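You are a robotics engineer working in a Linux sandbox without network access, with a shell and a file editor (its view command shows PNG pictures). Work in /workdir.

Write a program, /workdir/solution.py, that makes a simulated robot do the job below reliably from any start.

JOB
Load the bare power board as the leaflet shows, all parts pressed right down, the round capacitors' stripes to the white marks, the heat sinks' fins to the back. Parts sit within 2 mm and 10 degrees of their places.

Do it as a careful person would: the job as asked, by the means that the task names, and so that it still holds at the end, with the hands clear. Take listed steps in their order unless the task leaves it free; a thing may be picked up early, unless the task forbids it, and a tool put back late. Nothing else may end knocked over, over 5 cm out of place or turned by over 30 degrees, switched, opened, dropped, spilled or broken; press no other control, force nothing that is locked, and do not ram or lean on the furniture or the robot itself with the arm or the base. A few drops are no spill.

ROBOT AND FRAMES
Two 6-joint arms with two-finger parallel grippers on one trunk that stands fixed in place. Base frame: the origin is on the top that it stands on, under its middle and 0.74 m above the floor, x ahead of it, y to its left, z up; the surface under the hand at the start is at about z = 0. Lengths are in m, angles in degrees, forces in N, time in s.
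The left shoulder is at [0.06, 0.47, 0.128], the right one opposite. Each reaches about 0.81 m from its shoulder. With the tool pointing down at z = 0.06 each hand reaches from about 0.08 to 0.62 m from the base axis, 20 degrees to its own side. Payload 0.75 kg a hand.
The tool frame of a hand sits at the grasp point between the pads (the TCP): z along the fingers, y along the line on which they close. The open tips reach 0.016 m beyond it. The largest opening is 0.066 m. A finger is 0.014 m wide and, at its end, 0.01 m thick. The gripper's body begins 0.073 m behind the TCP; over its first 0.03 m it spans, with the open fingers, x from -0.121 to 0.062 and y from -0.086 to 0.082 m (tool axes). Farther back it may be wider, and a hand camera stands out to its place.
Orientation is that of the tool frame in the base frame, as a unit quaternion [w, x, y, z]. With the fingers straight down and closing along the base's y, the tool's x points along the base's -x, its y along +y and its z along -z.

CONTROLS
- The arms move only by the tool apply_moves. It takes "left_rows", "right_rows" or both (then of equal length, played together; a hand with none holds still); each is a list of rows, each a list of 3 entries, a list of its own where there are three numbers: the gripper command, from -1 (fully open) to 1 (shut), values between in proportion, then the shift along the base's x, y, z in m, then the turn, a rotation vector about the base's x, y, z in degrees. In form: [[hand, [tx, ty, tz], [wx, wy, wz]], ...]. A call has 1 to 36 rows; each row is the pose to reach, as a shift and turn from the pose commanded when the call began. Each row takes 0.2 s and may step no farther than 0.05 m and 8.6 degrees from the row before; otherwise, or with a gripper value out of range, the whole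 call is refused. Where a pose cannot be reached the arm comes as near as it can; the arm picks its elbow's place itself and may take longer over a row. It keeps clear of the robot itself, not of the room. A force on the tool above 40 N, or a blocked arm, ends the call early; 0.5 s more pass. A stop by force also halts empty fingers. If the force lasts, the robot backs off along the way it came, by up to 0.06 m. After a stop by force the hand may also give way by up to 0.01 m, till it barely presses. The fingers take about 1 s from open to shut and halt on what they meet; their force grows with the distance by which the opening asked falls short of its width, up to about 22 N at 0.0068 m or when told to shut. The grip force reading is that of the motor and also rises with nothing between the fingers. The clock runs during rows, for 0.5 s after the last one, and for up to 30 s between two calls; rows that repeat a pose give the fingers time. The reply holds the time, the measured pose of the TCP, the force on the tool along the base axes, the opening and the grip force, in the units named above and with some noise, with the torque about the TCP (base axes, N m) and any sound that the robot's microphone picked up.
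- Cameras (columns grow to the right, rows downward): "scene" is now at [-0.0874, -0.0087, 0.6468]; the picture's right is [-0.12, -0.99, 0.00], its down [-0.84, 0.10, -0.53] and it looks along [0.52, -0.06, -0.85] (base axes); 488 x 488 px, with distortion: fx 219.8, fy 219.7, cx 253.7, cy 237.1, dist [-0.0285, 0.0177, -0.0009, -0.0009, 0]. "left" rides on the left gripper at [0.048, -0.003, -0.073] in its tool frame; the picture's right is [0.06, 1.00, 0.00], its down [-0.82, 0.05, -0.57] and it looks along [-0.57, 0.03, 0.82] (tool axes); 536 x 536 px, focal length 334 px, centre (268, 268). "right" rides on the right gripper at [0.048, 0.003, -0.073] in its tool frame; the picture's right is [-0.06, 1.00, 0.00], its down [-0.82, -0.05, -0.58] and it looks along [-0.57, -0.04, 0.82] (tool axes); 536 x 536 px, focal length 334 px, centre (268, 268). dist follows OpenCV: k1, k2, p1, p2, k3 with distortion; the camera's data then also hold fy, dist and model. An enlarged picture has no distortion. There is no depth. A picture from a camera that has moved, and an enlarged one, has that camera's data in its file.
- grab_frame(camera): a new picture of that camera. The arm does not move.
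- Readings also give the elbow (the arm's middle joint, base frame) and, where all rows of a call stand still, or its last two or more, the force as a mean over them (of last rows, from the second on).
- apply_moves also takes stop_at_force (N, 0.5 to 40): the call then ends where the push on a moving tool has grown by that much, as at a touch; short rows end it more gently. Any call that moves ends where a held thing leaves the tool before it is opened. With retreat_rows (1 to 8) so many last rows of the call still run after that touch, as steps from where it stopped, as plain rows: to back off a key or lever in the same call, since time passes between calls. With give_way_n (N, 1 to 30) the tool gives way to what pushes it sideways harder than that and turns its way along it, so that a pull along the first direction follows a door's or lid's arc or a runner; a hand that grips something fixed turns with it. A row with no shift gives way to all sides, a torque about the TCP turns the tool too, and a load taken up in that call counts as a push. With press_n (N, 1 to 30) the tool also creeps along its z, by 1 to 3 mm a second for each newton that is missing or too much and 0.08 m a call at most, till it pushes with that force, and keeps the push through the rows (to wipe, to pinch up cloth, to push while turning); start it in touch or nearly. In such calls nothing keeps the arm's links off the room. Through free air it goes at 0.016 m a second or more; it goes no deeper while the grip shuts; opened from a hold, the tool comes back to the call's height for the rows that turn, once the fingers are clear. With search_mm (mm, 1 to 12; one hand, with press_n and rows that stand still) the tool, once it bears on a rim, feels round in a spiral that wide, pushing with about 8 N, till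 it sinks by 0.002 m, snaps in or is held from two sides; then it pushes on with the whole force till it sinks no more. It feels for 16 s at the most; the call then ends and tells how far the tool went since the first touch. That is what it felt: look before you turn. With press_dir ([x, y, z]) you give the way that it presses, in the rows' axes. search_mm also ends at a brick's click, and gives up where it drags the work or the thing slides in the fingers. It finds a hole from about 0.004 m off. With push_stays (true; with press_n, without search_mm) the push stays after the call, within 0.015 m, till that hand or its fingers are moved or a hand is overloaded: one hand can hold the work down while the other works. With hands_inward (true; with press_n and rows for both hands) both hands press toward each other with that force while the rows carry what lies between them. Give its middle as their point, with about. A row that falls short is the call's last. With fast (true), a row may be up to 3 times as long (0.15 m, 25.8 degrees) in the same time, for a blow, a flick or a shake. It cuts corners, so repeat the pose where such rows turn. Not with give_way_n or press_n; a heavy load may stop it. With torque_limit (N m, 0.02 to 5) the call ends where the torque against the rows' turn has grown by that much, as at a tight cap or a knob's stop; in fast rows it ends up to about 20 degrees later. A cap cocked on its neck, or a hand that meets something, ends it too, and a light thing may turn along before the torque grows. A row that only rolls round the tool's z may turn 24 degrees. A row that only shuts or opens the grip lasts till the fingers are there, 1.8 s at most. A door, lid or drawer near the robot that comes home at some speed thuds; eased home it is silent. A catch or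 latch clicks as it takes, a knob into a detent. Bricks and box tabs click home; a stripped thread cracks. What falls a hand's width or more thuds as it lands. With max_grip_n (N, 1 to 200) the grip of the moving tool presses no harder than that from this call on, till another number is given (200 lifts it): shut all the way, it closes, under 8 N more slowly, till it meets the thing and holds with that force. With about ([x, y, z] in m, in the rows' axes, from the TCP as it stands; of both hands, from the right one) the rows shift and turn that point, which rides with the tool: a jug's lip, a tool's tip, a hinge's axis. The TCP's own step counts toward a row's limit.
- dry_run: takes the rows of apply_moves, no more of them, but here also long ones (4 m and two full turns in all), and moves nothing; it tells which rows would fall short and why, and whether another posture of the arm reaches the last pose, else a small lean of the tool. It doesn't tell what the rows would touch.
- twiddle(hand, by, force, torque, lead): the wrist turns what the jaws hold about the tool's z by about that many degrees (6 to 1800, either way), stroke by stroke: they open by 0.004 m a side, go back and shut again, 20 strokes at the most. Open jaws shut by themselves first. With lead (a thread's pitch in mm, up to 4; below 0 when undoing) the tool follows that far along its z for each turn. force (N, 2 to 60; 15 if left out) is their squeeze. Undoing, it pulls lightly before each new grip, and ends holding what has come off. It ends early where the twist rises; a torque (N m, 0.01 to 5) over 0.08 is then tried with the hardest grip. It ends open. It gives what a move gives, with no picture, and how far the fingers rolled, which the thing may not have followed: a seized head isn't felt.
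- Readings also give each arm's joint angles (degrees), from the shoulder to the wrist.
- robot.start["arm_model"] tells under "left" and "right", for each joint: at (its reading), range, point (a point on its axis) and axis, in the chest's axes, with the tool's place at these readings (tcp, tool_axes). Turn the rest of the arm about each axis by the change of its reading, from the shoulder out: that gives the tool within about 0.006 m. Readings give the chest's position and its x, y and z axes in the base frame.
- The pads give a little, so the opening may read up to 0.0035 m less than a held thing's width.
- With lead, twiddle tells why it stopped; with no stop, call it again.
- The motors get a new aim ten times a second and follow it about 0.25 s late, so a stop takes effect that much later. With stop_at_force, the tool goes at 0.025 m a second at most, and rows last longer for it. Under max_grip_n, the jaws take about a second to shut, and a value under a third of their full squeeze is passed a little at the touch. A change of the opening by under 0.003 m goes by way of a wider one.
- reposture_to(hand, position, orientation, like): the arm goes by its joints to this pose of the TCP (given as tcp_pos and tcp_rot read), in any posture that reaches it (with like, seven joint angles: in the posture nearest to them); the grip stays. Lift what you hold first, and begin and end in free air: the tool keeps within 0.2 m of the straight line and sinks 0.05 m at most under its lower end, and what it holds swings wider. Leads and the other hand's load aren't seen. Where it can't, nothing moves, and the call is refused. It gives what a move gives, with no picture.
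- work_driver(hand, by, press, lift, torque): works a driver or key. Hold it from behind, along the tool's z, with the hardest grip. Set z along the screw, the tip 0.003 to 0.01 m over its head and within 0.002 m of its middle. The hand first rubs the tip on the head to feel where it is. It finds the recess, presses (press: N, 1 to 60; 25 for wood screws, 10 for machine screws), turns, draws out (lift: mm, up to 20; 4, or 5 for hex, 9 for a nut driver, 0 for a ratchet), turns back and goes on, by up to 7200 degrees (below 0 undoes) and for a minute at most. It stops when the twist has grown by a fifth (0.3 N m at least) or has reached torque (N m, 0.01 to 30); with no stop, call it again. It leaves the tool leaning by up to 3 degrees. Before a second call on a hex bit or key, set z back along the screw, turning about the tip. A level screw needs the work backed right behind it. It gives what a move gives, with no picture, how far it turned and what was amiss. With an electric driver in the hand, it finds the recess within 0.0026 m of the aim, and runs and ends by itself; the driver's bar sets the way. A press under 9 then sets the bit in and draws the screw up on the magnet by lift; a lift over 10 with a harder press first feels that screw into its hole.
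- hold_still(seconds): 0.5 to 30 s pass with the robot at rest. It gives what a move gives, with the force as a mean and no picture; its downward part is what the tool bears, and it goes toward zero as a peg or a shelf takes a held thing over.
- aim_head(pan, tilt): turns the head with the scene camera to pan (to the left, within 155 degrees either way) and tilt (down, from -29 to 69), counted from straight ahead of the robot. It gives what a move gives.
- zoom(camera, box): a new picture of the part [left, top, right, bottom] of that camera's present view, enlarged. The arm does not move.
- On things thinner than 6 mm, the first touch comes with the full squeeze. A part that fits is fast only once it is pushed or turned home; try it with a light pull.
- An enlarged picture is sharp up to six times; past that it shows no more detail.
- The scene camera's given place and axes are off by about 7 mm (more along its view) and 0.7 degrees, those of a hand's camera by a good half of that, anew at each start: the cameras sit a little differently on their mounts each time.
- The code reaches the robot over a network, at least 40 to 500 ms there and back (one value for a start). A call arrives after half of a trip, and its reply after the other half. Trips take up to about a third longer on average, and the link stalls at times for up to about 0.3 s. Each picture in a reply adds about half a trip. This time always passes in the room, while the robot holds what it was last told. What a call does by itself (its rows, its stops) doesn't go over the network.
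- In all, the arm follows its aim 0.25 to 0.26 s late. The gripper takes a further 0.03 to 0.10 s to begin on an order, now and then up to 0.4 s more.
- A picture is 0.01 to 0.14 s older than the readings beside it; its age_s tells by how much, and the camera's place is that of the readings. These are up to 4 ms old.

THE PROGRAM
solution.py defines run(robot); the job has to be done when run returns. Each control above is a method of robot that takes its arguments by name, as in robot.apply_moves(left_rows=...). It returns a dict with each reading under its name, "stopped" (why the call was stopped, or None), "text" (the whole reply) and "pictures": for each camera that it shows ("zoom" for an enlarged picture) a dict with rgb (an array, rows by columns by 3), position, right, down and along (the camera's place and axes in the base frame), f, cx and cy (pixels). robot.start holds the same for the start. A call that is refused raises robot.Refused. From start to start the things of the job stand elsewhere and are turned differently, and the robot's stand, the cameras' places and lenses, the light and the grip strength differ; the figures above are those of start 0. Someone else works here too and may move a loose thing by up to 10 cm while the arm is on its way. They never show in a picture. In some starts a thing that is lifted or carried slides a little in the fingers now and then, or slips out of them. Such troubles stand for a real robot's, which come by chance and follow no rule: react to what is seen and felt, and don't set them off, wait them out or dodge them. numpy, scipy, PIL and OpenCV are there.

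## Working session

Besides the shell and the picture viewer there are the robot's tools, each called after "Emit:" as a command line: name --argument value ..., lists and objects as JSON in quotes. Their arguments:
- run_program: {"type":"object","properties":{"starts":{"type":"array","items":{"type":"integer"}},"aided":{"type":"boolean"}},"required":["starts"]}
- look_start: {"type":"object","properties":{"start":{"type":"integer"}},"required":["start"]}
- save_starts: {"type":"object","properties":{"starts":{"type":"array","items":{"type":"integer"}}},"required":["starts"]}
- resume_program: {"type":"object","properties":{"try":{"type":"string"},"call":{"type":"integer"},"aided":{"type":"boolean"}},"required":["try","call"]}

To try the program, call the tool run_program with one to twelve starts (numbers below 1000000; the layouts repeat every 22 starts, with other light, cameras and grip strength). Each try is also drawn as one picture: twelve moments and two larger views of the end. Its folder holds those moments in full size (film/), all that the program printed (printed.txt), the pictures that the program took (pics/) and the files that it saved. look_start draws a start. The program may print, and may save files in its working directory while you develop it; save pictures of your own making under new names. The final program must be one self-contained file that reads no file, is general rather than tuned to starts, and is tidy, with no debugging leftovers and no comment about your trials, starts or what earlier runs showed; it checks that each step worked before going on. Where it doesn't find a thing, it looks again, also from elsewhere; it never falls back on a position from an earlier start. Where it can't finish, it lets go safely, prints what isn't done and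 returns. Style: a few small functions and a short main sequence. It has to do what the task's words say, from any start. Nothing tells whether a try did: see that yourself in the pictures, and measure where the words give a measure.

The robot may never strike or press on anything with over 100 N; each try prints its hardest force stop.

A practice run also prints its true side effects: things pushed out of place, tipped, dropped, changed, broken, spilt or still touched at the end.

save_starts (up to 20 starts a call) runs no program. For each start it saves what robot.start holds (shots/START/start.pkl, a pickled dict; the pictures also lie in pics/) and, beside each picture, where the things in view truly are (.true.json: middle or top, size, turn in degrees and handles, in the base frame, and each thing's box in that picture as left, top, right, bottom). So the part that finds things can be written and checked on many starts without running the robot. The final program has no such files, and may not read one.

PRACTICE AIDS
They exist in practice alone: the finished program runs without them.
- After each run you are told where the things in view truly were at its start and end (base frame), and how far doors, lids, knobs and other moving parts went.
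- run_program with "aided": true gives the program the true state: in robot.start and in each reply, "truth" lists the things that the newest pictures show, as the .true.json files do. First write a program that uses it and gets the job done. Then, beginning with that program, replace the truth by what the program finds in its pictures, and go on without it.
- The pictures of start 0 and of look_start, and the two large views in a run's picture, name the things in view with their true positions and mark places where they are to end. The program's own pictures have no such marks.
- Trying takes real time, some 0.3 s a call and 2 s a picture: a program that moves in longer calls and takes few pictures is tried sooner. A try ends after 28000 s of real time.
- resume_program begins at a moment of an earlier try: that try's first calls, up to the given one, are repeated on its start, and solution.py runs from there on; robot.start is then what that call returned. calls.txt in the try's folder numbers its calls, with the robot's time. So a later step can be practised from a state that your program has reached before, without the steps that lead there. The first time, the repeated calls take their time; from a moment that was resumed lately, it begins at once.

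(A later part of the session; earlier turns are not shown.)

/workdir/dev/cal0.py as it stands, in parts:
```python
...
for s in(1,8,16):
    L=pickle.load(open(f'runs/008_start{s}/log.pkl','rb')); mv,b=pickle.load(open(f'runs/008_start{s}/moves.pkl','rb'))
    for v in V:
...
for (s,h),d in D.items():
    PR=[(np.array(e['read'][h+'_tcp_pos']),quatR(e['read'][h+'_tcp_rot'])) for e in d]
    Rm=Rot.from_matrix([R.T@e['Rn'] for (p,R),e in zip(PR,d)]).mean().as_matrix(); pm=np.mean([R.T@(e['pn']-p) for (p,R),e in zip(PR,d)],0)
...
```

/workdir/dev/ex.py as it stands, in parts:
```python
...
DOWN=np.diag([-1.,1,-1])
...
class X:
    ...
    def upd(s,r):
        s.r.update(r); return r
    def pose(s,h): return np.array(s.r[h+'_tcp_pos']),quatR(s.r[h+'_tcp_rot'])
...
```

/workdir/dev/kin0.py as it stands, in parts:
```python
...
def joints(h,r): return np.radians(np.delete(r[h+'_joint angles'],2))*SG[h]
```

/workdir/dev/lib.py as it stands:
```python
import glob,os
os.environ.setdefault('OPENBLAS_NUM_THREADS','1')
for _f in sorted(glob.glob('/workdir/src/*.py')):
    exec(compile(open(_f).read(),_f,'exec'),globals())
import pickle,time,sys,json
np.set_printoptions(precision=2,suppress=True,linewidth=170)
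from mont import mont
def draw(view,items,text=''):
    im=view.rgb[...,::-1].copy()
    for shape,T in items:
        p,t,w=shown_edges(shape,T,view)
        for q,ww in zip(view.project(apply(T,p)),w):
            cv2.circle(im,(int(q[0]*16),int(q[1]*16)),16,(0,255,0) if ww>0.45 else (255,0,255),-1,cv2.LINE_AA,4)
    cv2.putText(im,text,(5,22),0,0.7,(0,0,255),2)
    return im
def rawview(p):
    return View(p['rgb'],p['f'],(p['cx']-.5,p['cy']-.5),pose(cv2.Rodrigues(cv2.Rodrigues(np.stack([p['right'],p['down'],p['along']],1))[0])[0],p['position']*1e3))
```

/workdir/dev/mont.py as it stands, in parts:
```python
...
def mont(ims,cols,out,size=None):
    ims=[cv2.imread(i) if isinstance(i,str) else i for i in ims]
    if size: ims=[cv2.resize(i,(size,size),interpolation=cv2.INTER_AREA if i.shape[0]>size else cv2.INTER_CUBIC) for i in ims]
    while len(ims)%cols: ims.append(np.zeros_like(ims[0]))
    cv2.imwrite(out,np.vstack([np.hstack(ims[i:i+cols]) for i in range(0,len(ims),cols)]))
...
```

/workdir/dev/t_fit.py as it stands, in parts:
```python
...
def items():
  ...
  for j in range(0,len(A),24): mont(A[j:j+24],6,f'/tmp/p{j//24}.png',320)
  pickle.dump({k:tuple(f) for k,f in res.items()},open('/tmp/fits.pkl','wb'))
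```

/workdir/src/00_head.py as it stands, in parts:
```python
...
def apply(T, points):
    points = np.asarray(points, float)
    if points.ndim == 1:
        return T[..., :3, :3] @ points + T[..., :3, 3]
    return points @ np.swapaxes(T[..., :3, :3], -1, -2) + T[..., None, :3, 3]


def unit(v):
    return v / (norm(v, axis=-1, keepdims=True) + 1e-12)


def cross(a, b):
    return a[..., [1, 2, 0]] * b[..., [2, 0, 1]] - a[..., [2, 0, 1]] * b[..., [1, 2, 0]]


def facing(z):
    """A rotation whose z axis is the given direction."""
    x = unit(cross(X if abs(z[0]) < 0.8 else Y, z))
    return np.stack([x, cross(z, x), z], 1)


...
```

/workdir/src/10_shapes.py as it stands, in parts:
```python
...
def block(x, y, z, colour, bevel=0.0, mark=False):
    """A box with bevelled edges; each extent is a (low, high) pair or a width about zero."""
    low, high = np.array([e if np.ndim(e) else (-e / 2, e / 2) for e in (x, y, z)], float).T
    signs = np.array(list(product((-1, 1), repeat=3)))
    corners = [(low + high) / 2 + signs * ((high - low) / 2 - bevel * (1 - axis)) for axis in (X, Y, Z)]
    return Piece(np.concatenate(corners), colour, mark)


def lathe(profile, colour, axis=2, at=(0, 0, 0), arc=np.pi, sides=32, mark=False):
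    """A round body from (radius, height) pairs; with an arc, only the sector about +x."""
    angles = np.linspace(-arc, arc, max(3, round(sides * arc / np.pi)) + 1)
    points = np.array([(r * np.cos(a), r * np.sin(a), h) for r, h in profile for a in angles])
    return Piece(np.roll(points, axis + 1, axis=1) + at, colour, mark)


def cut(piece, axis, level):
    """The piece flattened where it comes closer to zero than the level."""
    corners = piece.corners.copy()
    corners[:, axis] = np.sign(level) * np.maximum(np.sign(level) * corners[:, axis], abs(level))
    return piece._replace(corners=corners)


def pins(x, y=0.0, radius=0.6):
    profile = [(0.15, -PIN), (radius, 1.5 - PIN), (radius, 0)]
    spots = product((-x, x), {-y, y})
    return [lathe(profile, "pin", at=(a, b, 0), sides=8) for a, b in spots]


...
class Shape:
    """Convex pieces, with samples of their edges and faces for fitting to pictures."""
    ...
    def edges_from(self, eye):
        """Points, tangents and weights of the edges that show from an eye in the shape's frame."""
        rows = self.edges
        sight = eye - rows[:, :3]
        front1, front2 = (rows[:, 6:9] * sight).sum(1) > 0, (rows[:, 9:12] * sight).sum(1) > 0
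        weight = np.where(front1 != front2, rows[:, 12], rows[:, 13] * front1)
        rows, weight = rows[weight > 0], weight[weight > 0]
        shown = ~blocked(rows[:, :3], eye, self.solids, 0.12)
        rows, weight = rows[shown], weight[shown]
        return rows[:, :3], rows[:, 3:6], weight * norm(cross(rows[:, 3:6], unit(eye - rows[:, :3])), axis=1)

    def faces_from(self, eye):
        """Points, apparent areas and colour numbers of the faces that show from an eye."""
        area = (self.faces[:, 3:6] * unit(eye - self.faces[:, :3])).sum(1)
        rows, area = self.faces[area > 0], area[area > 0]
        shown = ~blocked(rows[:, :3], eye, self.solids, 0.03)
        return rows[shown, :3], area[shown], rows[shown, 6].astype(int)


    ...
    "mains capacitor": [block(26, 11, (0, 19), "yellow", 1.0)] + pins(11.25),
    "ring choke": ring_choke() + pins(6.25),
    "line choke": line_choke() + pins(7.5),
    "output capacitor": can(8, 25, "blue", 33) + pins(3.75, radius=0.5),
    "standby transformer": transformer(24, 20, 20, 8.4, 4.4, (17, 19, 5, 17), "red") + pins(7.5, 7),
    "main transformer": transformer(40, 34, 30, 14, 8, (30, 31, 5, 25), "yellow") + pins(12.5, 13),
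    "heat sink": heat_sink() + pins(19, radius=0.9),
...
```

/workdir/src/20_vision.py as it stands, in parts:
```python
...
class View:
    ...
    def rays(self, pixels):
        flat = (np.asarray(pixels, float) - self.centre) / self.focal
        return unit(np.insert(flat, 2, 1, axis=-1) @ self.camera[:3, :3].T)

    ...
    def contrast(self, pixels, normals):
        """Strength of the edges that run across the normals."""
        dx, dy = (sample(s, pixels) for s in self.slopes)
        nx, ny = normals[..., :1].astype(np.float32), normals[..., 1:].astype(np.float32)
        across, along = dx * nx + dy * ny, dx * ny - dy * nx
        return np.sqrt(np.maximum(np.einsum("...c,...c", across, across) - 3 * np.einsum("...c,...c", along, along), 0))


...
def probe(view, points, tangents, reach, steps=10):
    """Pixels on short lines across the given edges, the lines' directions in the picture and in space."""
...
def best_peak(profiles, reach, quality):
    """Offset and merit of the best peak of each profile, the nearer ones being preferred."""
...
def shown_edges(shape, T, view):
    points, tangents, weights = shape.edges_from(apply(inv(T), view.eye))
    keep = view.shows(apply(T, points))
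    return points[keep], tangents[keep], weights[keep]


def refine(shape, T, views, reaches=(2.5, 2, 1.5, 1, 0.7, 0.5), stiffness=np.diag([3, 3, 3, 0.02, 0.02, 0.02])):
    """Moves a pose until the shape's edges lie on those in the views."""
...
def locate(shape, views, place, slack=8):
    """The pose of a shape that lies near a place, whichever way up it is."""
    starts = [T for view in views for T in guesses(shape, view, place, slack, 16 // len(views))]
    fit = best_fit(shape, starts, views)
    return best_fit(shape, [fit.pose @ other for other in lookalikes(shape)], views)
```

View /tmp/r.png

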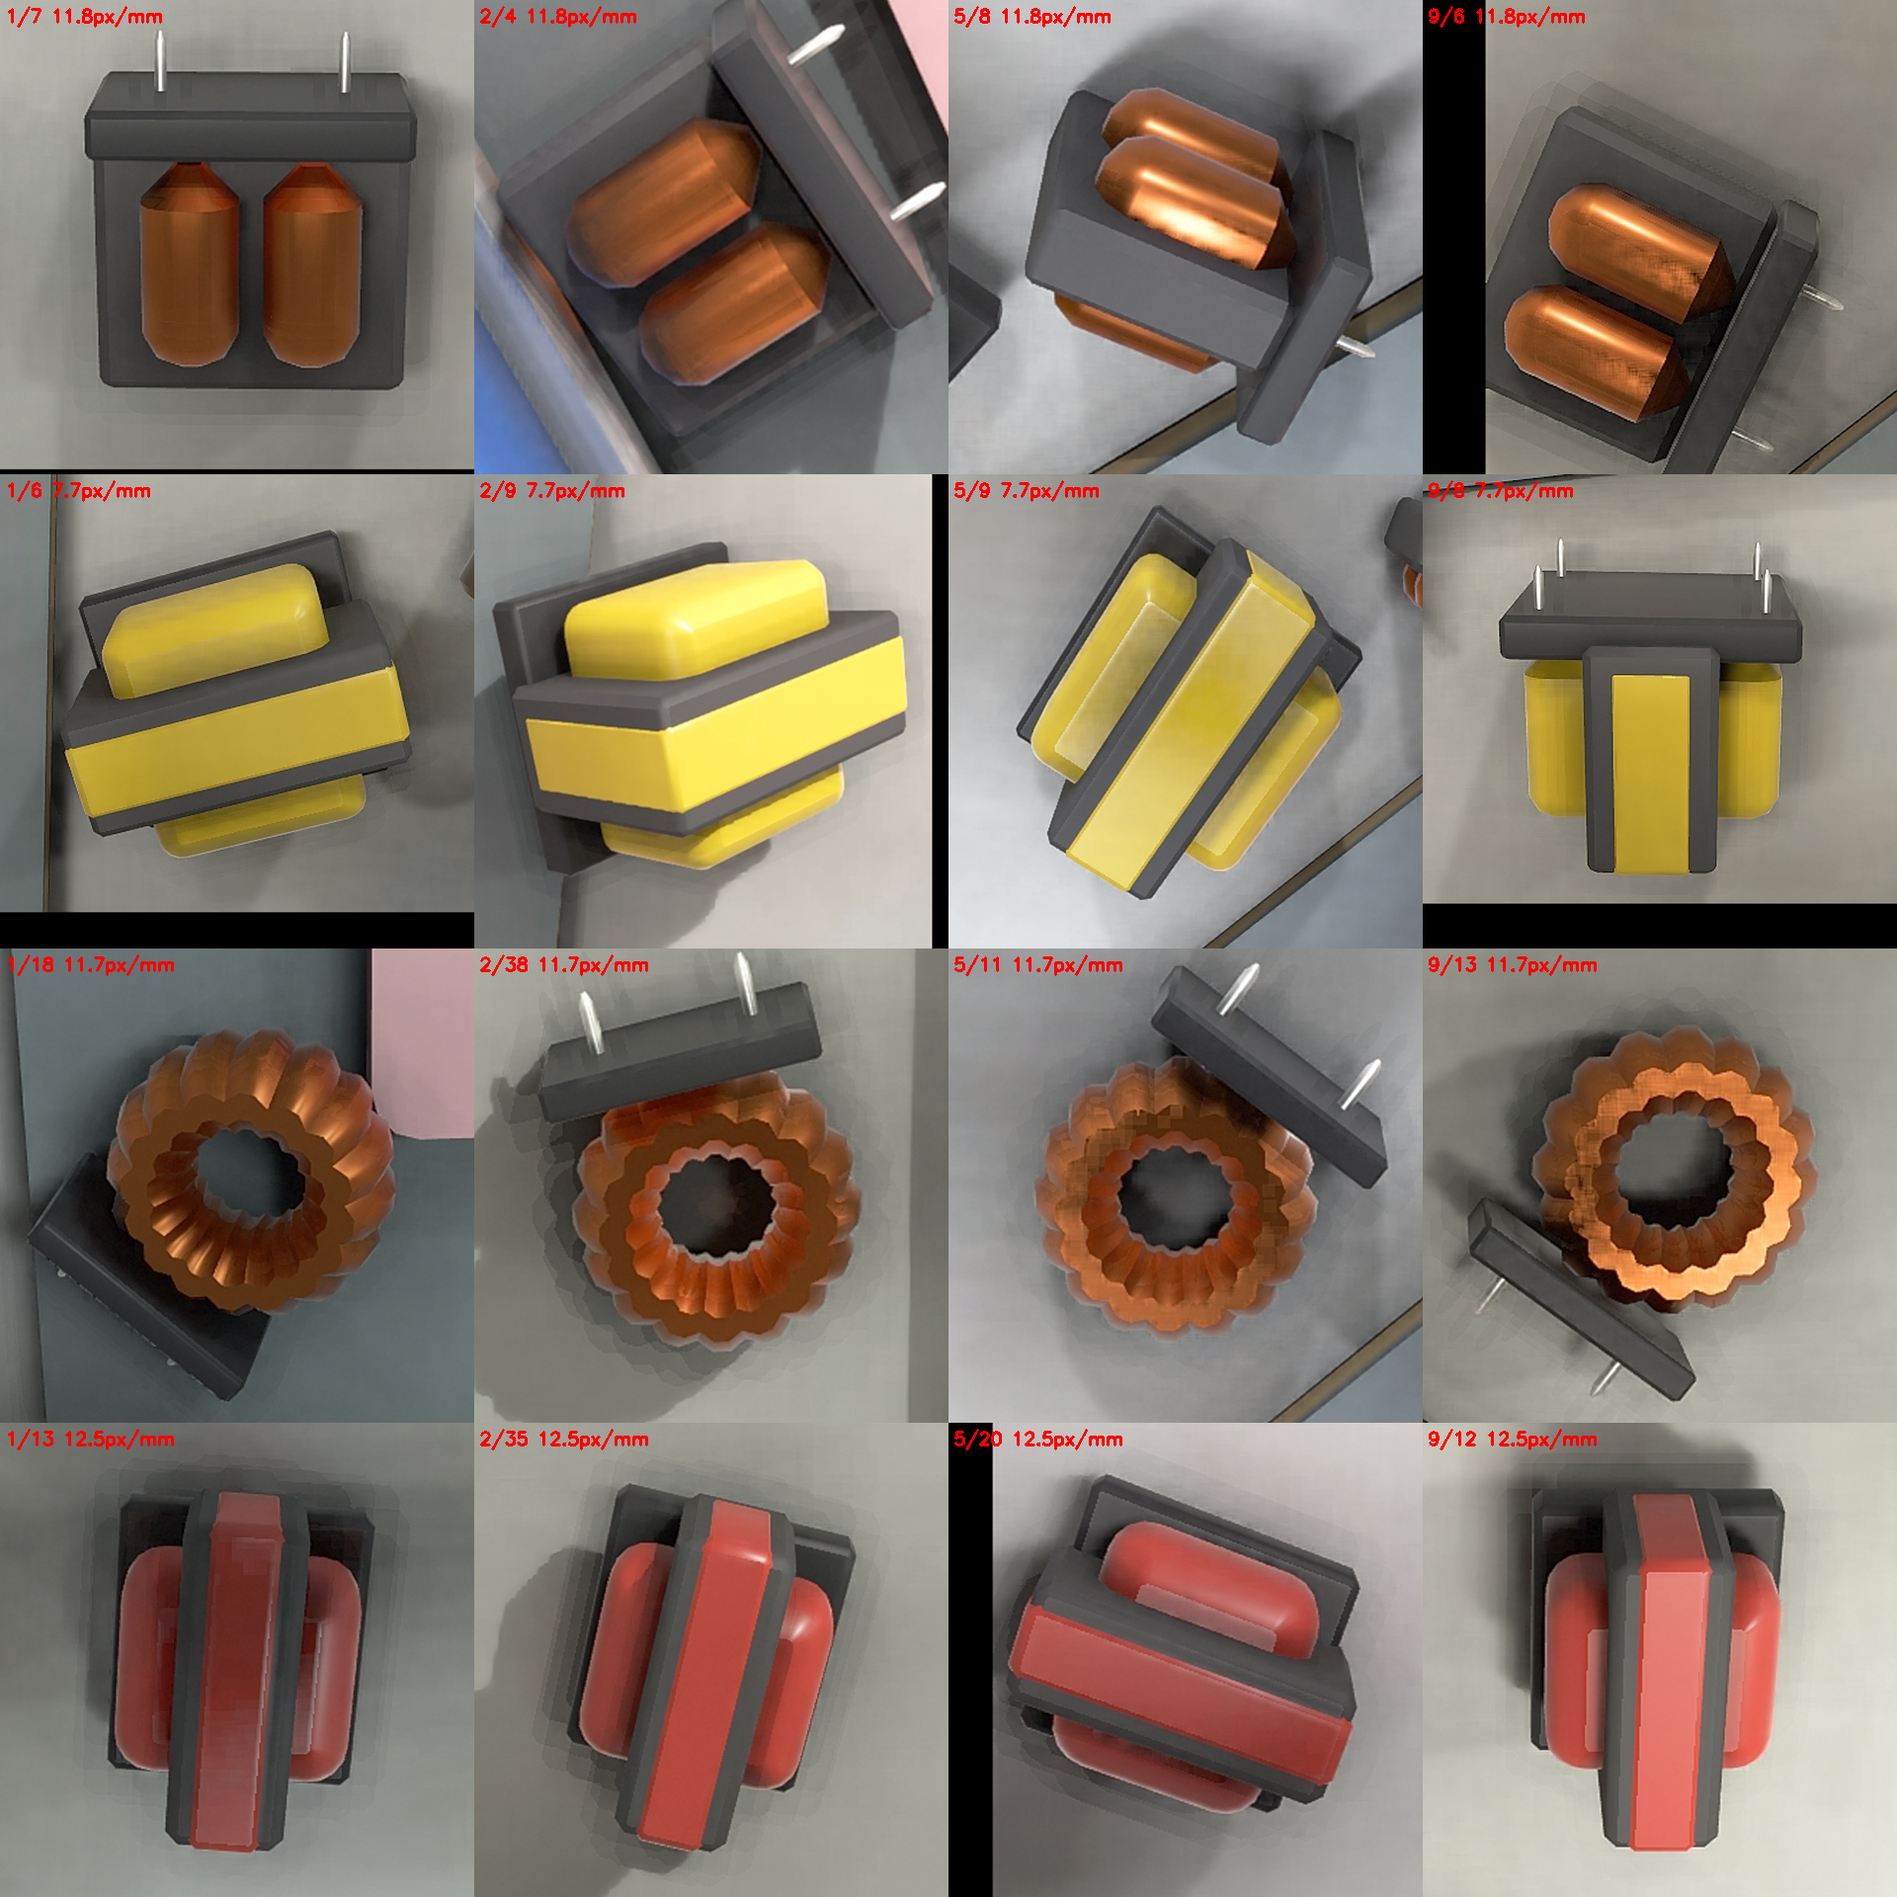

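```bash
cd /workdir && python3 - <<'E'
import re
s=open('src/10_shapes.py').read()
old=s[s.index("        rows, weight = rows[shown], weight[shown]\n"):s.index("    def faces_from")]
new='''        rows, weight = rows[shown], weight[shown]
        weight = weight * norm(cross(rows[:, 3:6], unit(eye - rows[:, :3])), axis=1)
        flat = (unit(rows[:, :3] - eye) @ facing(unit(self.middle - eye)))[:, :2] * norm(self.middle - eye)
        cells = np.unique(np.floor(flat / 1.3) @ (1, 1000), return_inverse=True)[1]
        return rows[:, :3], rows[:, 3:6], weight / np.maximum(1, np.bincount(cells, weight)[cells] / 1.7)

'''
s=s.replace(old,new)
open('src/10_shapes.py','w').write(s)
E
cd dev && cat > t_dims.py <<'E'
from t_fit import *
F=pickle.load(open('/tmp/fits.pkl','rb'))
def tr(L,W,H,px,py,colour):
    def f(bl,bh,core,tape,tl,cl,cw,clo,chi,bev,cb,LL):
        wind=[block(cl,cw,(clo,chi),colour,bev)]
        return [block(bl,W,(0,bh),"black",0.7),block(L-LL,core,(bh,H-0.15),"black",cb),block(L,tape,(tl,H),colour,0.3,mark=True),cut(wind[0],1,core/2),cut(wind[0],1,-core/2)]+pins(px,py)
    return f
def lc(bh,L,core,cx,r,ry,z0,z1,z2,z3,r0,r3,cb):
    coils=[lathe([(r0,z0),(r,z1),(r,z2),(r3,z3)],"copper",sides=16) for _ in (0,1)]
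    out=[block(26,18,(0,bh),"black",0.7),block(L,core,(bh,25),"black",cb)]
    for x in(-cx,cx):
        for sd in(-1,1):
            out.append(cut(coils[0]._replace(corners=coils[0].corners+(x,sd*ry,0)),1,sd*core/2))
    return out+pins(7.5)
def ring(bl,bh,zc,R,h1,r1,h2,r2,h3,hole):
    m=(0,0,zc)
    return [block(bl,14,(0,bh),"black",0.7),lathe([(r2,-h3),(r1,-h2),(R,-h1),(R,h1),(r1,h2),(r2,h3)],"copper",1,m),
      lathe([(hole,-h3-.1),(hole,h3+.1)],"hollow",1,m,sides=16)]+pins(6.25)
P={'standby transformer':(tr(24,20,20,7.5,7,'red'),[21.5,3.5,8.4,4.6,5.5,16.5,19,5,16.5,2,1,0.3]),
'main transformer':(tr(40,34,30,12.5,13,'yellow'),[36,4.5,14,8,6.5,28,31,6,25,2,1,0.3]),
'line choke':(lc,[4,26,8,5.1,4.1,3.5,5,8,20,22.5,1.5,2.2,1]),
'ring choke':(ring,[21,3,15,12,1.5,11,4,9,5.5,5])}
I=items()
for name in P:
    if not any(a in name for a in sys.argv[1:]): continue
    f,x=P[name]; x=np.array(x,float); its=[it for it in I if it[0]==name]
    sh=Shape(f(*x)); Ts=[]
    for _,s,i,v,k in its:
        c=np.array(k['centre'])*1e3; Ts.append(locate(sh,[v],v.eye+v.rays((268,268))*norm(c-v.eye),16).pose)
    def ev(x,Ts):
        sh=Shape(f(*x)); U=[refine(sh,T,[it[3]],(1,.7,.5,.4)) for T,it in zip(Ts,its)]; sc=0
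        for T,it in zip(U,its):
            v=it[3]; p,t,w=shown_edges(sh,T,v); l,n,_=probe(v,apply(T,p),t@T[:3,:3].T,0.5,5)
            sc+=w@best_peak(v.contrast(l,n[:,None]),0.5,support)[1]/w.sum()
        return sc/len(U),U
    best,Ts=ev(x,Ts); print(name,best)
    for step in(1,.6,.4,.25,.15):
        for j in range(len(x)):
            for sg in(1,-1):
                ok=False
                for rep in range(4):
                    y=x.copy(); y[j]+=sg*step
                    if y[j]<=0.05: break
                    try: s_,U=ev(y,Ts)
                    except Exception: break
                    if s_>best+0.001: best,Ts,x,ok=s_,U,y,True
                    else: break
                if ok: break
    print(name,best,x,flush=True)
    sh=Shape(f(*x)); mont([draw(it[3],[(sh,T)],f"{np.degrees(np.arccos(T[2,2])):.0f}/{it[4]['tilt']}") for it,T in zip(its,Ts)],4,f'/tmp/d_{name[:4]}.png',480)
E
(python3 t_dims.py transf > /tmp/d1.txt 2>&1 &) ; timeout 500 python3 t_dims.py choke; cat /tmp/d1.txt
```

```text
line choke 0.6157405137122287
line choke 0.6978497478598737 [ 4.   26.    7.    5.1   4.1   4.5   5.    7.75 19.   21.5   1.15  2.6   1.  ]
ring choke 0.5222174304888891
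ring choke 0.5996970462410023 [22.4   3.   15.   12.    1.25 10.    5.    9.    5.5   0.4 ]
standby transformer 0.5465706655697512
standby transformer 0.6697124158875569 [21.5  3.1  8.8  5.   4.1 15.9 17.6  7.  16.5  2.   1.   0.3]
```

```bash
cd /workdir && cat > dev/stiff.py <<'E'
import pickle,sys,numpy as np
sys.path.insert(0,'dev'); from kin0 import *
from scipy.optimize import least_squares
np.set_printoptions(precision=2,suppress=True,linewidth=200)
def grav(h,q):
    def U(q):
        p,R=fk(h,q); W=p-R[...,2]*0.2; E=(rot(2,q[...,0])@rot(1,q[...,1]))@[A,0,B]
        return 9.81*(0.8*0.65*E[...,2]+0.75*(0.5*E[...,2]+0.5*W[...,2])+0.95*(W+R[...,2]*0.075-R[...,0]*0.015)[...,2])
    return np.stack([-(U(q+1e-4*e)-U(q))/1e-4 for e in np.eye(6)],-1)
def jac(h,q):
    p,R=fk(h,q); return np.stack([np.concatenate([fk(h,q+1e-5*e)[0]-p,Rot.from_matrix(fk(h,q+1e-5*e)[1]@np.swapaxes(R,-1,-2)).as_rotvec()],-1)/1e-5 for e in np.eye(6)],-1)
for s in(1,8,16):
    mv,b=pickle.load(open(f'runs/008_start{s}/moves.pkl','rb'))
    if s==1: print(mv[5][2]['text'])
    for h in SH:
        m=[e for e in mv if e[0]==h]
        qc=np.array([e[1] for e in m]); q=np.array([ik(h,np.array(e[2][h+'_tcp_pos'])-[0,0,.00035],fk(h,joints(h,e[2]))[1])[0] for e in m])
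        W=np.array([np.r_[e[2][h+'_contact_force'],e[2][h+'_wrist_torque']] for e in m]); tau=np.einsum('nij,ni->nj',jac(h,q),W); g=grav(h,q)
        p,R=fk(h,qc)
        def dev(x): return np.degrees(q-ik(h,p+x[:3]/1e3,R@Rot.from_rotvec(x[3:6],degrees=True).as_matrix())[0])
        f=lambda x:dev(x)-x[6:12]*g-x[12:18]*tau
        x=least_squares(lambda x:np.r_[f(x).ravel(),0.01*x],np.zeros(18)).x
        print(s,h,'off',x[:6],'sag',x[6:12],'deg/Nm',x[12:],'res',f(x).std(0),'|tau|',np.abs(tau).mean(0))
        dr=np.sign(np.diff(q,axis=0)); big=np.abs(np.diff(q,axis=0))>np.radians(.15)
        f2=lambda x:(dev(x)[1:]-x[6:12]*g[1:]+(x[12:18]+x[18:24]*np.abs(g[1:]))*dr)*big
        x=least_squares(lambda x:np.r_[f2(x).ravel(),0.01*x],np.zeros(24)).x
        print('    off',x[:6],'sag',x[6:12],'dead',x[12:18],x[18:],'res',f2(x).std(0))
        if s==1 and h=='left':
            print(np.c_[np.degrees(np.diff(qc,axis=0)),(dev(x)-x[6:12]*g)[1:],tau[1:]][:16])
print(g.mean(0))
E
python3 dev/stiff.py
```

```text
time: 13.1
left_tcp_pos: [0.3078, 0.0344, 0.1417]
left_tcp_rot: [0.017, 0.511, 0.849, 0.135]
left_contact_force: [-0.3, 0.5, 2.4]
left_wrist_torque: [0.04, -0.02, -0.03]
left_gripper_width: 0.0662
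left_grip_force: 0.0
left_joint angles: [65.8, 35.8, 0.0, 54.7, -13.9, 96.8, 2.9]
left_elbow: [0.1524, 0.2658, 0.3354]
right_tcp_pos: [0.2795, -0.4202, 0.2524]
right_tcp_rot: [-0.002, -0.001, 1.0, 0.005]
right_contact_force: [3.9, 2.1, 1.0]
right_wrist_torque: [-0.08, 0.12, 0.02]
right_gripper_width: 0.0661
right_grip_force: 0.1
right_joint angles: [12.3, -25.1, 0.0, 109.9, 0.6, 95.3, 12.1]
right_elbow: [-0.0125, -0.4852, 0.4247]
left joints allow a turn about the tool's z of: [170.0, -170.0]
chest position: [-0.0001, 0.0001, 0.1279]
chest axes: [[1.0, 0.0, 0.0], [0.0, 1.0, 0.0], [0.0, 0.0, 1.0]]
1 left off [-0.88  0.86  6.39  0.97 -0.49 -0.05] sag [0.   0.08 0.08 1.18 1.42 1.32] deg/Nm [ 0.02 -0.1   0.2   0.86 -0.09  1.12] res [0.14 0.6  0.23 0.19 0.21 0.25] |tau| [0.33 0.69 1.97 0.13 1.36 0.03]
    off [-0.63  0.36  6.54  1.01 -0.51  0.01] sag [-0.    0.13  0.14  1.05  1.05 -0.09] dead [ 0.03  0.13 -0.52  0.23  0.38  0.29] [ 0.    0.09  0.27 -0.06 -1.11 -2.35] res [0.13 0.17 0.19 0.12 0.16 0.11]
[[-52.59  45.88 -31.45   8.54 -34.1   38.9   -0.28  -0.75   0.27   0.02   0.21  -0.34  -0.06   0.5    2.56  -0.23   1.88  -0.06]
 [ 22.28  10.73 -16.21 -25.71  25.02  25.99   0.15  -0.78   0.2    0.44  -0.14  -0.24  -0.08   0.46   2.65   0.39   2.09   0.05]
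 [-23.09   4.28  -9.02  32.89  11.25 -54.81  -0.07  -1.08   0.73  -0.29  -0.52   0.25   0.39   1.1    3.25  -0.27   2.42  -0.  ]
 [  0.17   0.68   0.68  -0.81  -0.31  -0.79  -0.1   -0.96  -0.18   0.1   -0.05   0.19  -0.04  -1.18  -0.52   0.14   0.19   0.03]
 [ -0.78  -0.59  -0.65  -1.12  -1.12   0.46   0.07  -0.4    0.43   0.32   0.31  -0.31   0.44   1.56   2.41  -0.01   1.54  -0.01]
 [ 16.47  -3.62  12.23 -30.93 -16.63 -44.86   0.03   0.84  -0.55   0.12   0.31   0.03   0.46  -0.24  -2.91  -0.15  -2.27   0.02]
 [-14.85   6.2  -21.79  30.07  14.    12.05  -0.06  -1.09   0.62   0.04  -0.43  -0.27   0.54   0.76   2.6   -0.11   2.27   0.  ]
 [ 17.08 -27.85  50.15 -28.27 -41.39 -69.76  -0.08   0.73  -0.51   0.24   0.25   0.33   0.41  -0.1   -2.9    0.02  -1.81   0.09]
 [ -0.42   0.57  -0.75  -2.55   2.78   0.24   0.11   0.05   0.27   0.31  -0.15   0.    -0.22   1.47   1.79   0.22   0.54   0.05]
 [  0.55   0.06   0.33  -2.8   -1.88   1.05  -0.18  -0.1    0.01   0.35  -0.01  -0.42  -0.21  -0.13  -0.52  -0.07  -0.13   0.03]
 [ -8.33  24.84 -38.64  19.15  36.2  -44.52   0.16  -1.18   1.    -0.23  -0.4    0.33   0.26   1.2    3.04   0.07   2.19  -0.02]
 [ -6.21 -14.02  26.55  11.27 -13.65  41.61   0.1    0.88  -0.52  -0.08   0.41  -0.28  -0.52  -0.05  -3.13  -0.03  -2.25  -0.03]
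 [  9.76   5.07 -11.97 -15.66  -2.96  58.74  -0.11  -1.07   0.79   0.47  -0.18  -0.35  -0.37   0.83   2.86   0.07   2.07   0.04]
 [ -0.65  -0.03  -0.37   0.74  -0.01  -2.78   0.18  -1.     0.64  -0.13  -0.27   0.4   -0.39   0.33   2.62  -0.11   2.07  -0.01]
 [  0.67  -0.9    0.98   1.88   2.54   0.99   0.05  -0.06  -0.39  -0.17   0.02  -0.06   0.21   0.21   0.18   0.02  -0.08  -0.03]
 [  5.13  19.95 -33.78 -13.87  20.06 -40.89  -0.04  -1.07   0.72   0.16  -0.23   0.32  -1.06   1.71   3.29   0.09   2.78  -0.01]]
1 right off [-0.28 -0.65  6.8  -0.76 -0.82  0.02] sag [-0.    0.14  0.15  0.99  0.98  0.43] deg/Nm [ 0.02 -0.11  0.14  0.59  0.03  3.97] res [0.14 0.69 0.37 0.21 0.28 0.28] |tau| [0.62 0.86 2.2  0.15 1.72 0.02]
    off [-0.8  -0.67  7.06 -0.8  -0.84 -0.05] sag [ 0.    0.14  0.17  0.86  0.03 -0.04] dead [ 0.03  0.63 -7.7   0.28  0.06  0.16] [-0.    0.02  2.06 -0.55  0.67  3.14] res [0.12 0.18 0.27 0.12 0.23 0.18]
8 left off [ 0.23  0.42  8.15  0.95 -0.7   0.01] sag [0.   0.08 0.1  1.34 0.9  0.55] deg/Nm [ 0.02 -0.1   0.16  0.26 -0.05  2.48] res [0.15 0.61 0.45 0.21 0.41 0.21] |tau| [0.35 1.03 2.32 0.08 1.58 0.03]
    off [ 0.01 -0.01  8.34  0.98 -0.65  0.07] sag [ 0.    0.12  0.15  0.46 -0.25 -0.59] dead [ 0.04  0.63 -5.72  0.18  0.34  0.19] [-0.    0.02  1.55  0.37 -0.02 -0.92] res [0.15 0.28 0.4  0.09 0.33 0.16]
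8 right off [-0.49  0.04  7.19 -0.66 -0.62  0.01] sag [-0.    0.17  0.05  1.2   1.48  1.5 ] deg/Nm [ 0.05 -0.08  0.12  0.27  0.03  5.43] res [0.14 0.74 0.47 0.24 0.37 0.24] |tau| [0.6  0.89 2.21 0.1  1.84 0.02]
    off [-0.62  0.44  7.55 -0.62 -0.66  0.04] sag [-0.    0.14  0.08  0.72  1.71  3.45] dead [0.04 1.25 3.87 0.24 0.19 0.27] [ 0.   -0.06 -0.89 -0.07 -1.11 -1.62] res [0.11 0.37 0.46 0.15 0.32 0.18]
16 left off [ 0.53  0.44  5.65  0.67 -0.77 -0.16] sag [-0.    0.07  0.1   1.72  0.67  0.42] deg/Nm [ 0.08 -0.08  0.2   0.41 -0.04  0.81] res [0.15 0.62 0.37 0.21 0.26 0.22] |tau| [0.39 0.9  2.31 0.13 1.6  0.02]
    off [ 0.23 -0.09  5.62  0.68 -0.74 -0.11] sag [-0.    0.12  0.14  1.31 -0.08  0.52] dead [-0.    0.84 -3.5   0.24  0.08  0.14] [-0.    0.    1.02 -0.36  0.86  0.76] res [0.15 0.19 0.36 0.14 0.19 0.15]
16 right off [ 0.31 -0.57  7.45 -0.87 -0.78  0.09] sag [-0.    0.16  0.11  1.35  0.38  1.51] deg/Nm [ 0.02 -0.18  0.18  0.66 -0.03  4.13] res [0.21 0.83 0.54 0.23 0.35 0.28] |tau| [0.6  0.92 2.34 0.14 1.91 0.02]
    off [ 0.21 -0.56  7.5  -0.92 -0.77  0.06] sag [-0.    0.13  0.1   0.89  0.6   1.78] dead [0.01 0.92 4.39 0.23 0.21 0.19] [ 0.   -0.03 -1.01 -0.14 -1.37 -1.57] res [0.17 0.52 0.56 0.18 0.34 0.25]
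[ 0.    8.13  3.93  0.03  0.06 -0.01]
```

```bash
cd /workdir && cat /tmp/d1.txt; cat dev/ex.py | head -40; cat > solution.py <<'E'
import sys; sys.path.insert(0,'/workdir/dev')
from ex import *; from kin0 import *
def run(robot):
    x=X(robot)
    b=[t for t in robot.start['truth'] if 'board' in t['name']][0]; C=np.array(b['centre']); C[2]=0.04
    qc={h:ik(h,*x.pose(h))[0] for h in SH}; moves=[]
    def goq(h,q,g=1,tag='',extra=0,**kw):
        p0,R0=fk(h,qc[h])
        for n in range(1,60):
            P,R=fk(h,qc[h]+(q-qc[h])*np.linspace(0,1,n+1)[:,None])
            if np.linalg.norm(np.diff(P,axis=0),axis=1).max()<0.048 and np.degrees((Rot.from_matrix(R[1:])*Rot.from_matrix(R[:-1]).inv()).magnitude().max())<8.3: break
        if n>36: goq(h,(q+qc[h])/2); goq(h,q); return
        rows=[[g,(P[i]-p0).tolist(),Rot.from_matrix(R[i]@R0.T).as_rotvec(degrees=True).tolist()] for i in list(range(1,n+1))+[n]*extra]
        r=x.upd(robot.apply_moves(**{h+'_rows':rows},**kw)); qc[h]=q
        moves.append((h,q,{k:v for k,v in r.items() if k not in('pictures','truth')},tag))
        if r['stopped']: print(r['stopped'])
        return r
    home={h:ik(h,np.array([0.28,0.42*np.sign(SH[h][1]),0.25]),DOWN)[0] for h in SH}
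    for h in SH: goq(h,home[h])
    h='left' if C[1]>0 else 'right'; sg=1 if h=='left' else -1
    p=C+[-0.01,sg*0.075,0.07]
    goq(h,ik(h,p,DOWN)[0],tag='arrive')
    for i in range(5): goq(h,qc[h],tag='hold')
    for d in [1]*12+[-1]*14: goq(h,qc[h]+np.radians(0.2*d),tag='step')
    for i in range(3): goq(h,qc[h],tag='hold')
    for d in [2,-2,2,-2]:
        goq(h,qc[h]+np.radians(d),tag='big'); goq(h,qc[h],tag='hold')
    goq(h,ik(h,p+[0,0,.02],DOWN)[0],tag='up')
    for z in np.r_[-0.035,np.arange(-0.040,-0.085,-0.003)]:
        r=goq(h,ik(h,p+[0,0,z],DOWN)[0],tag='down')
        if r['stopped'] or r[h+'_contact_force'][2]>28: break
    goq(h,ik(h,p+[0,0,-0.035],DOWN)[0],tag='up')
    r=goq(h,qc[h],tag='press',extra=14,press_n=10); print(r['text'])
    r=goq(h,qc[h],tag='hold'); r=goq(h,qc[h],tag='press',extra=8,press_n=20); r=goq(h,qc[h],tag='hold')
    goq(h,ik(h,p+[0,0,0.02],DOWN)[0],tag='up')
    pickle.dump((moves,b),open('moves.pkl','wb'))
E
```

```text
standby transformer 0.5465706655697512
standby transformer 0.6697124158875569 [21.5  3.1  8.8  5.   4.1 15.9 17.6  7.  16.5  2.   1.   0.3]
main transformer 0.535380531107111
main transformer 0.68087830188473 [36.15  3.5  15.25  9.4   4.5  27.   30.    3.65 25.5   2.    1.    0.15]
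import numpy as np, time, pickle, os
from scipy.spatial.transform import Rotation as Rot
def quatR(q): return Rot.from_quat([q[1],q[2],q[3],q[0]]).as_matrix()
DOWN=np.diag([-1.,1,-1])
def Rz(a): return Rot.from_euler('z',a,degrees=True).as_matrix()
def Ry(a): return Rot.from_euler('y',a,degrees=True).as_matrix()
def Rx(a): return Rot.from_euler('x',a,degrees=True).as_matrix()
class X:
    def __init__(s,robot):
        s.robot=robot; s.r=dict(robot.start); s.g={'left':-1,'right':-1}; s.log=[]
    def upd(s,r):
        s.r.update(r); return r
    def pose(s,h): return np.array(s.r[h+'_tcp_pos']),quatR(s.r[h+'_tcp_rot'])
    def go(s,h,p,R=None,g=None,step=0.04,**kw):
        p0,R0=s.pose(h)
        if g is not None: s.g[h]=g
        d=np.array(p)-p0; w=np.zeros(3) if R is None else Rot.from_matrix(R@R0.T).as_rotvec(degrees=True)
        n=int(max(1,np.ceil(np.linalg.norm(d)/step),np.ceil(np.linalg.norm(w)/8)))
        rows=[[s.g[h],(d*i/n).tolist(),(w*i/n).tolist()] for i in range(1,n+1)]
        return s.upd(s.robot.apply_moves(**{h+'_rows':rows},**kw))
    def shot(s,cam,box=None,tag=''):
        t=time.time()
        r=s.robot.grab_frame(camera=cam) if box is None else s.robot.zoom(camera=cam,box=[float(b) for b in box])
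        p=r['pictures'][cam if box is None else 'zoom']
        s.log.append(dict(tag=tag,cam=cam,pic=p,truth=r.get('truth'),read={k:v for k,v in s.r.items() if k not in('pictures','text','truth','arm_model')}))
        return p
    def save(s,name):
        pickle.dump(s.log,open(name,'wb'))
def proj(p,P):
    d=np.array(P)-p['position']
    z=d@p['along']
    return np.stack([p['cx']+p['f']*(d@p['right'])/z,p['cy']+p['f']*(d@p['down'])/z],-1)
BASE={'left':np.array([0.06,0.47,0.128]),'right':np.array([0.06,-0.47,0.128])}
def radial(h,P):
    d=np.array(P)-BASE[h]; return np.degrees(np.arctan2(d[1],d[0])),np.hypot(d[0],d[1])
CAMP=np.array([0.048,0,-0.073]); CAMZ=np.array([-0.57,0,0.82])
def alltruth(start):
    import json
    T={}
    for c in('scene','left','right'):
```

Emit:
run_program --starts '[1,8]' --aided true

```text
start 1: the program ran to its end; ended at 71 s after 67 calls; force stops 0; side effects: none; picture: runs/009_start1/film.png
truly, at the start (base frame, m): bare power board middle [0.35, 0.015, 0.026], turned -90.0 degrees; main transformer middle [0.418, 0.492, 0.017], turned 109.0 degrees; standby transformer middle [0.136, -0.15, 0.012], turned 32.0 degrees; output capacitor middle [0.35, -0.2, 0.025], turned -90.0 degrees; output capacitor middle [0.346, -0.467, 0.008], turned 158.0 degrees; output capacitor middle [0.35, 0.315, 0.025], turned -90.0 degrees; line choke middle [0.541, 0.398, 0.009], turned -95.0 degrees; mains capacitor middle [0.497, -0.253, 0.013], turned -163.0 degrees; mains capacitor middle [0.206, -0.234, 0.013], turned 135.0 degrees; relay middle [0.153, -0.028, 0.011], turned -135.0 degrees; bridge rectifier middle [0.492, 0.138, 0.01], turned -50.0 degrees; mains header middle [0.167, 0.253, 0.008],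 turned 29.0 degrees; output header middle [0.242, -0.451, 0.005], turned 103.0 degrees; heat sink middle [0.54, 0.343, 0.008], turned -35.0 degrees; heat sink middle [0.168, -0.367, 0.012], turned -60.0 degrees; reservoir capacitor middle [0.255, 0.23, 0.03], turned -90.0 degrees
truly, at the end (base frame, m): bare power board middle [0.35, 0.015, 0.026], turned -90.0 degrees; main transformer middle [0.418, 0.492, 0.017], turned 109.0 degrees; standby transformer middle [0.136, -0.15, 0.012], turned 32.0 degrees; output capacitor middle [0.35, -0.2, 0.025], turned -90.0 degrees; output capacitor middle [0.346, -0.467, 0.008], turned 158.0 degrees; output capacitor middle [0.35, 0.315, 0.025], turned -90.0 degrees; line choke middle [0.541, 0.398, 0.009], turned -95.0 degrees; ring choke middle [0.48, -0.417, 0.017], turned -132.0 degrees; mains capacitor middle [0.497, -0.253, 0.013], turned -163.0 degrees; mains capacitor middle [0.206, -0.234, 0.013], turned 135.0 degrees; relay middle [0.153, -0.028, 0.011], turned -135.0 degrees; bridge rectifier middle [0.492, 0.138, 0.01], turned -50.0 degrees; mains header middle [0.167, 0.253, 0.008], turned 29.0 degrees; output header middle [0.242, -0.451, 0.005], turned 103.0 degrees; heat sink middle [0.54, 0.343, 0.008], turned -35.0 degrees; heat sink middle [0.168, -0.367, 0.012], turned -60.0 degrees
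time: 65.8
left_tcp_pos: [0.3381, 0.0916, 0.052]
left_tcp_rot: [0.003, 0.001, 1.0, -0.006]
left_contact_force: [-2.6, 2.9, 10.1]
left_mean force: [-0.64, 0.57, 7.6]
left_wrist_torque: [0.05, 0.07, 0.01]
left_gripper_width: 0.0
left_grip_force: 22.3
left_joint angles: [53.6, 27.2, 0.0, 85.5, 0.2, 66.6, 53.5]
left_elbow: [0.1734, 0.3169, 0.368]
right_tcp_pos: [0.2782, -0.4202, 0.2531]
right_tcp_rot: [-0.001, 0.001, 1.0, 0.004]
right_contact_force: [0.3, 0.5, 0.0]
right_mean force: [0.73, 0.3, 0.2]
right_wrist_torque: [0.02, 0.03, 0.01]
right_gripper_width: 0.0
right_grip_force: 24.5
right_joint angles: [12.4, -25.4, 0.0, 110.0, 0.5, 95.4, 12.5]
right_elbow: [-0.0121, -0.4882, 0.4257]
left joints allow a turn about the tool's z of: [220.0, -120.0]
chest position: [-0.0001, 0.0001, 0.1279]
chest axes: [[1.0, 0.0, 0.0001], [0.0, 1.0, 0.0], [-0.0001, 0.0, 1.0]]

start 8: the program ran to its end; ended at 82 s after 68 calls; force stops 0; side effects: none; picture: runs/009_start8/film.png
truly, at the start (base frame, m): bare power board middle [0.35, 0.015, 0.026], turned -90.0 degrees; main transformer middle [0.532, 0.347, 0.018], turned 52.0 degrees; standby transformer middle [0.529, -0.413, 0.01], turned 75.0 degrees; output capacitor middle [0.271, -0.149, 0.015], turned -90.0 degrees; output capacitor middle [0.35, -0.37, 0.025], turned -90.0 degrees; output capacitor middle [0.35, 0.315, 0.025], turned -90.0 degrees; line choke middle [0.419, 0.509, 0.009], turned -134.0 degrees; ring choke middle [0.358, -0.403, 0.026], turned 157.0 degrees; mains capacitor middle [0.503, -0.198, 0.013], turned 97.0 degrees; mains capacitor middle [0.239, -0.149, 0.013], turned -81.0 degrees; relay middle [0.481, -0.46, 0.011], turned -15.0 degrees; bridge rectifier middle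 [0.504, 0.104, 0.01], turned -57.0 degrees; mains header middle [0.34, 0.179, 0.012], turned 29.0 degrees; output header middle [0.538, -0.268, 0.005], turned -21.0 degrees; heat sink middle [0.162, -0.243, 0.008], turned 75.0 degrees; reservoir capacitor middle [0.153, 0.254, 0.013], turned 96.0 degrees
truly, at the end (base frame, m): bare power board middle [0.35, 0.014, 0.026], turned -90.0 degrees; main transformer middle [0.532, 0.347, 0.018], turned 52.0 degrees; standby transformer middle [0.529, -0.413, 0.01], turned 75.0 degrees; output capacitor middle [0.271, -0.149, 0.015], turned -90.0 degrees; output capacitor middle [0.35, -0.37, 0.025], turned -90.0 degrees; output capacitor middle [0.35, 0.315, 0.025], turned -90.0 degrees; line choke middle [0.419, 0.509, 0.009], turned -134.0 degrees; ring choke middle [0.358, -0.403, 0.026], turned 157.0 degrees; mains capacitor middle [0.503, -0.198, 0.013], turned 97.0 degrees; mains capacitor middle [0.239, -0.149, 0.013], turned -81.0 degrees; bridge rectifier middle [0.504, 0.104, 0.01], turned -57.0 degrees; mains header middle [0.34, 0.179, 0.012], turned 29.0 degrees; output header middle [0.538, -0.268, 0.005], turned -21.0 degrees; heat sink middle [0.447, 0.315, 0.028], turned -90.0 degrees; heat sink middle [0.162, -0.243, 0.008], turned 75.0 degrees; reservoir capacitor middle [0.153, 0.254, 0.013], turned 96.0 degrees
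time: 75.6
left_tcp_pos: [0.3398, 0.0922, 0.0523]
left_tcp_rot: [0.005, 0.001, 1.0, -0.005]
left_contact_force: [-1.6, 3.0, 9.5]
left_mean force: [-0.17, 0.72, 7.46]
left_wrist_torque: [0.11, 0.12, -0.01]
left_gripper_width: 0.0003
left_grip_force: 17.4
left_joint angles: [53.5, 27.2, 0.0, 85.4, -0.1, 66.5, 53.4]
left_elbow: [0.1727, 0.3186, 0.3675]
right_tcp_pos: [0.2795, -0.4193, 0.2529]
right_tcp_rot: [-0.001, 0.003, 1.0, 0.004]
right_contact_force: [0.0, -0.1, -0.5]
right_mean force: [0.53, 0.29, 0.28]
right_wrist_torque: [-0.04, 0.0, 0.01]
right_gripper_width: 0.0
right_grip_force: 17.1
right_joint angles: [12.6, -25.1, 0.0, 109.8, 0.5, 95.4, 12.9]
right_elbow: [-0.0104, -0.4865, 0.4257]
left joints allow a turn about the tool's z of: [220.0, -120.0]
chest position: [0.0, -0.0, 0.128]
chest axes: [[1.0, 0.0, 0.0001], [0.0, 1.0, 0.0], [-0.0001, 0.0, 1.0]]
```

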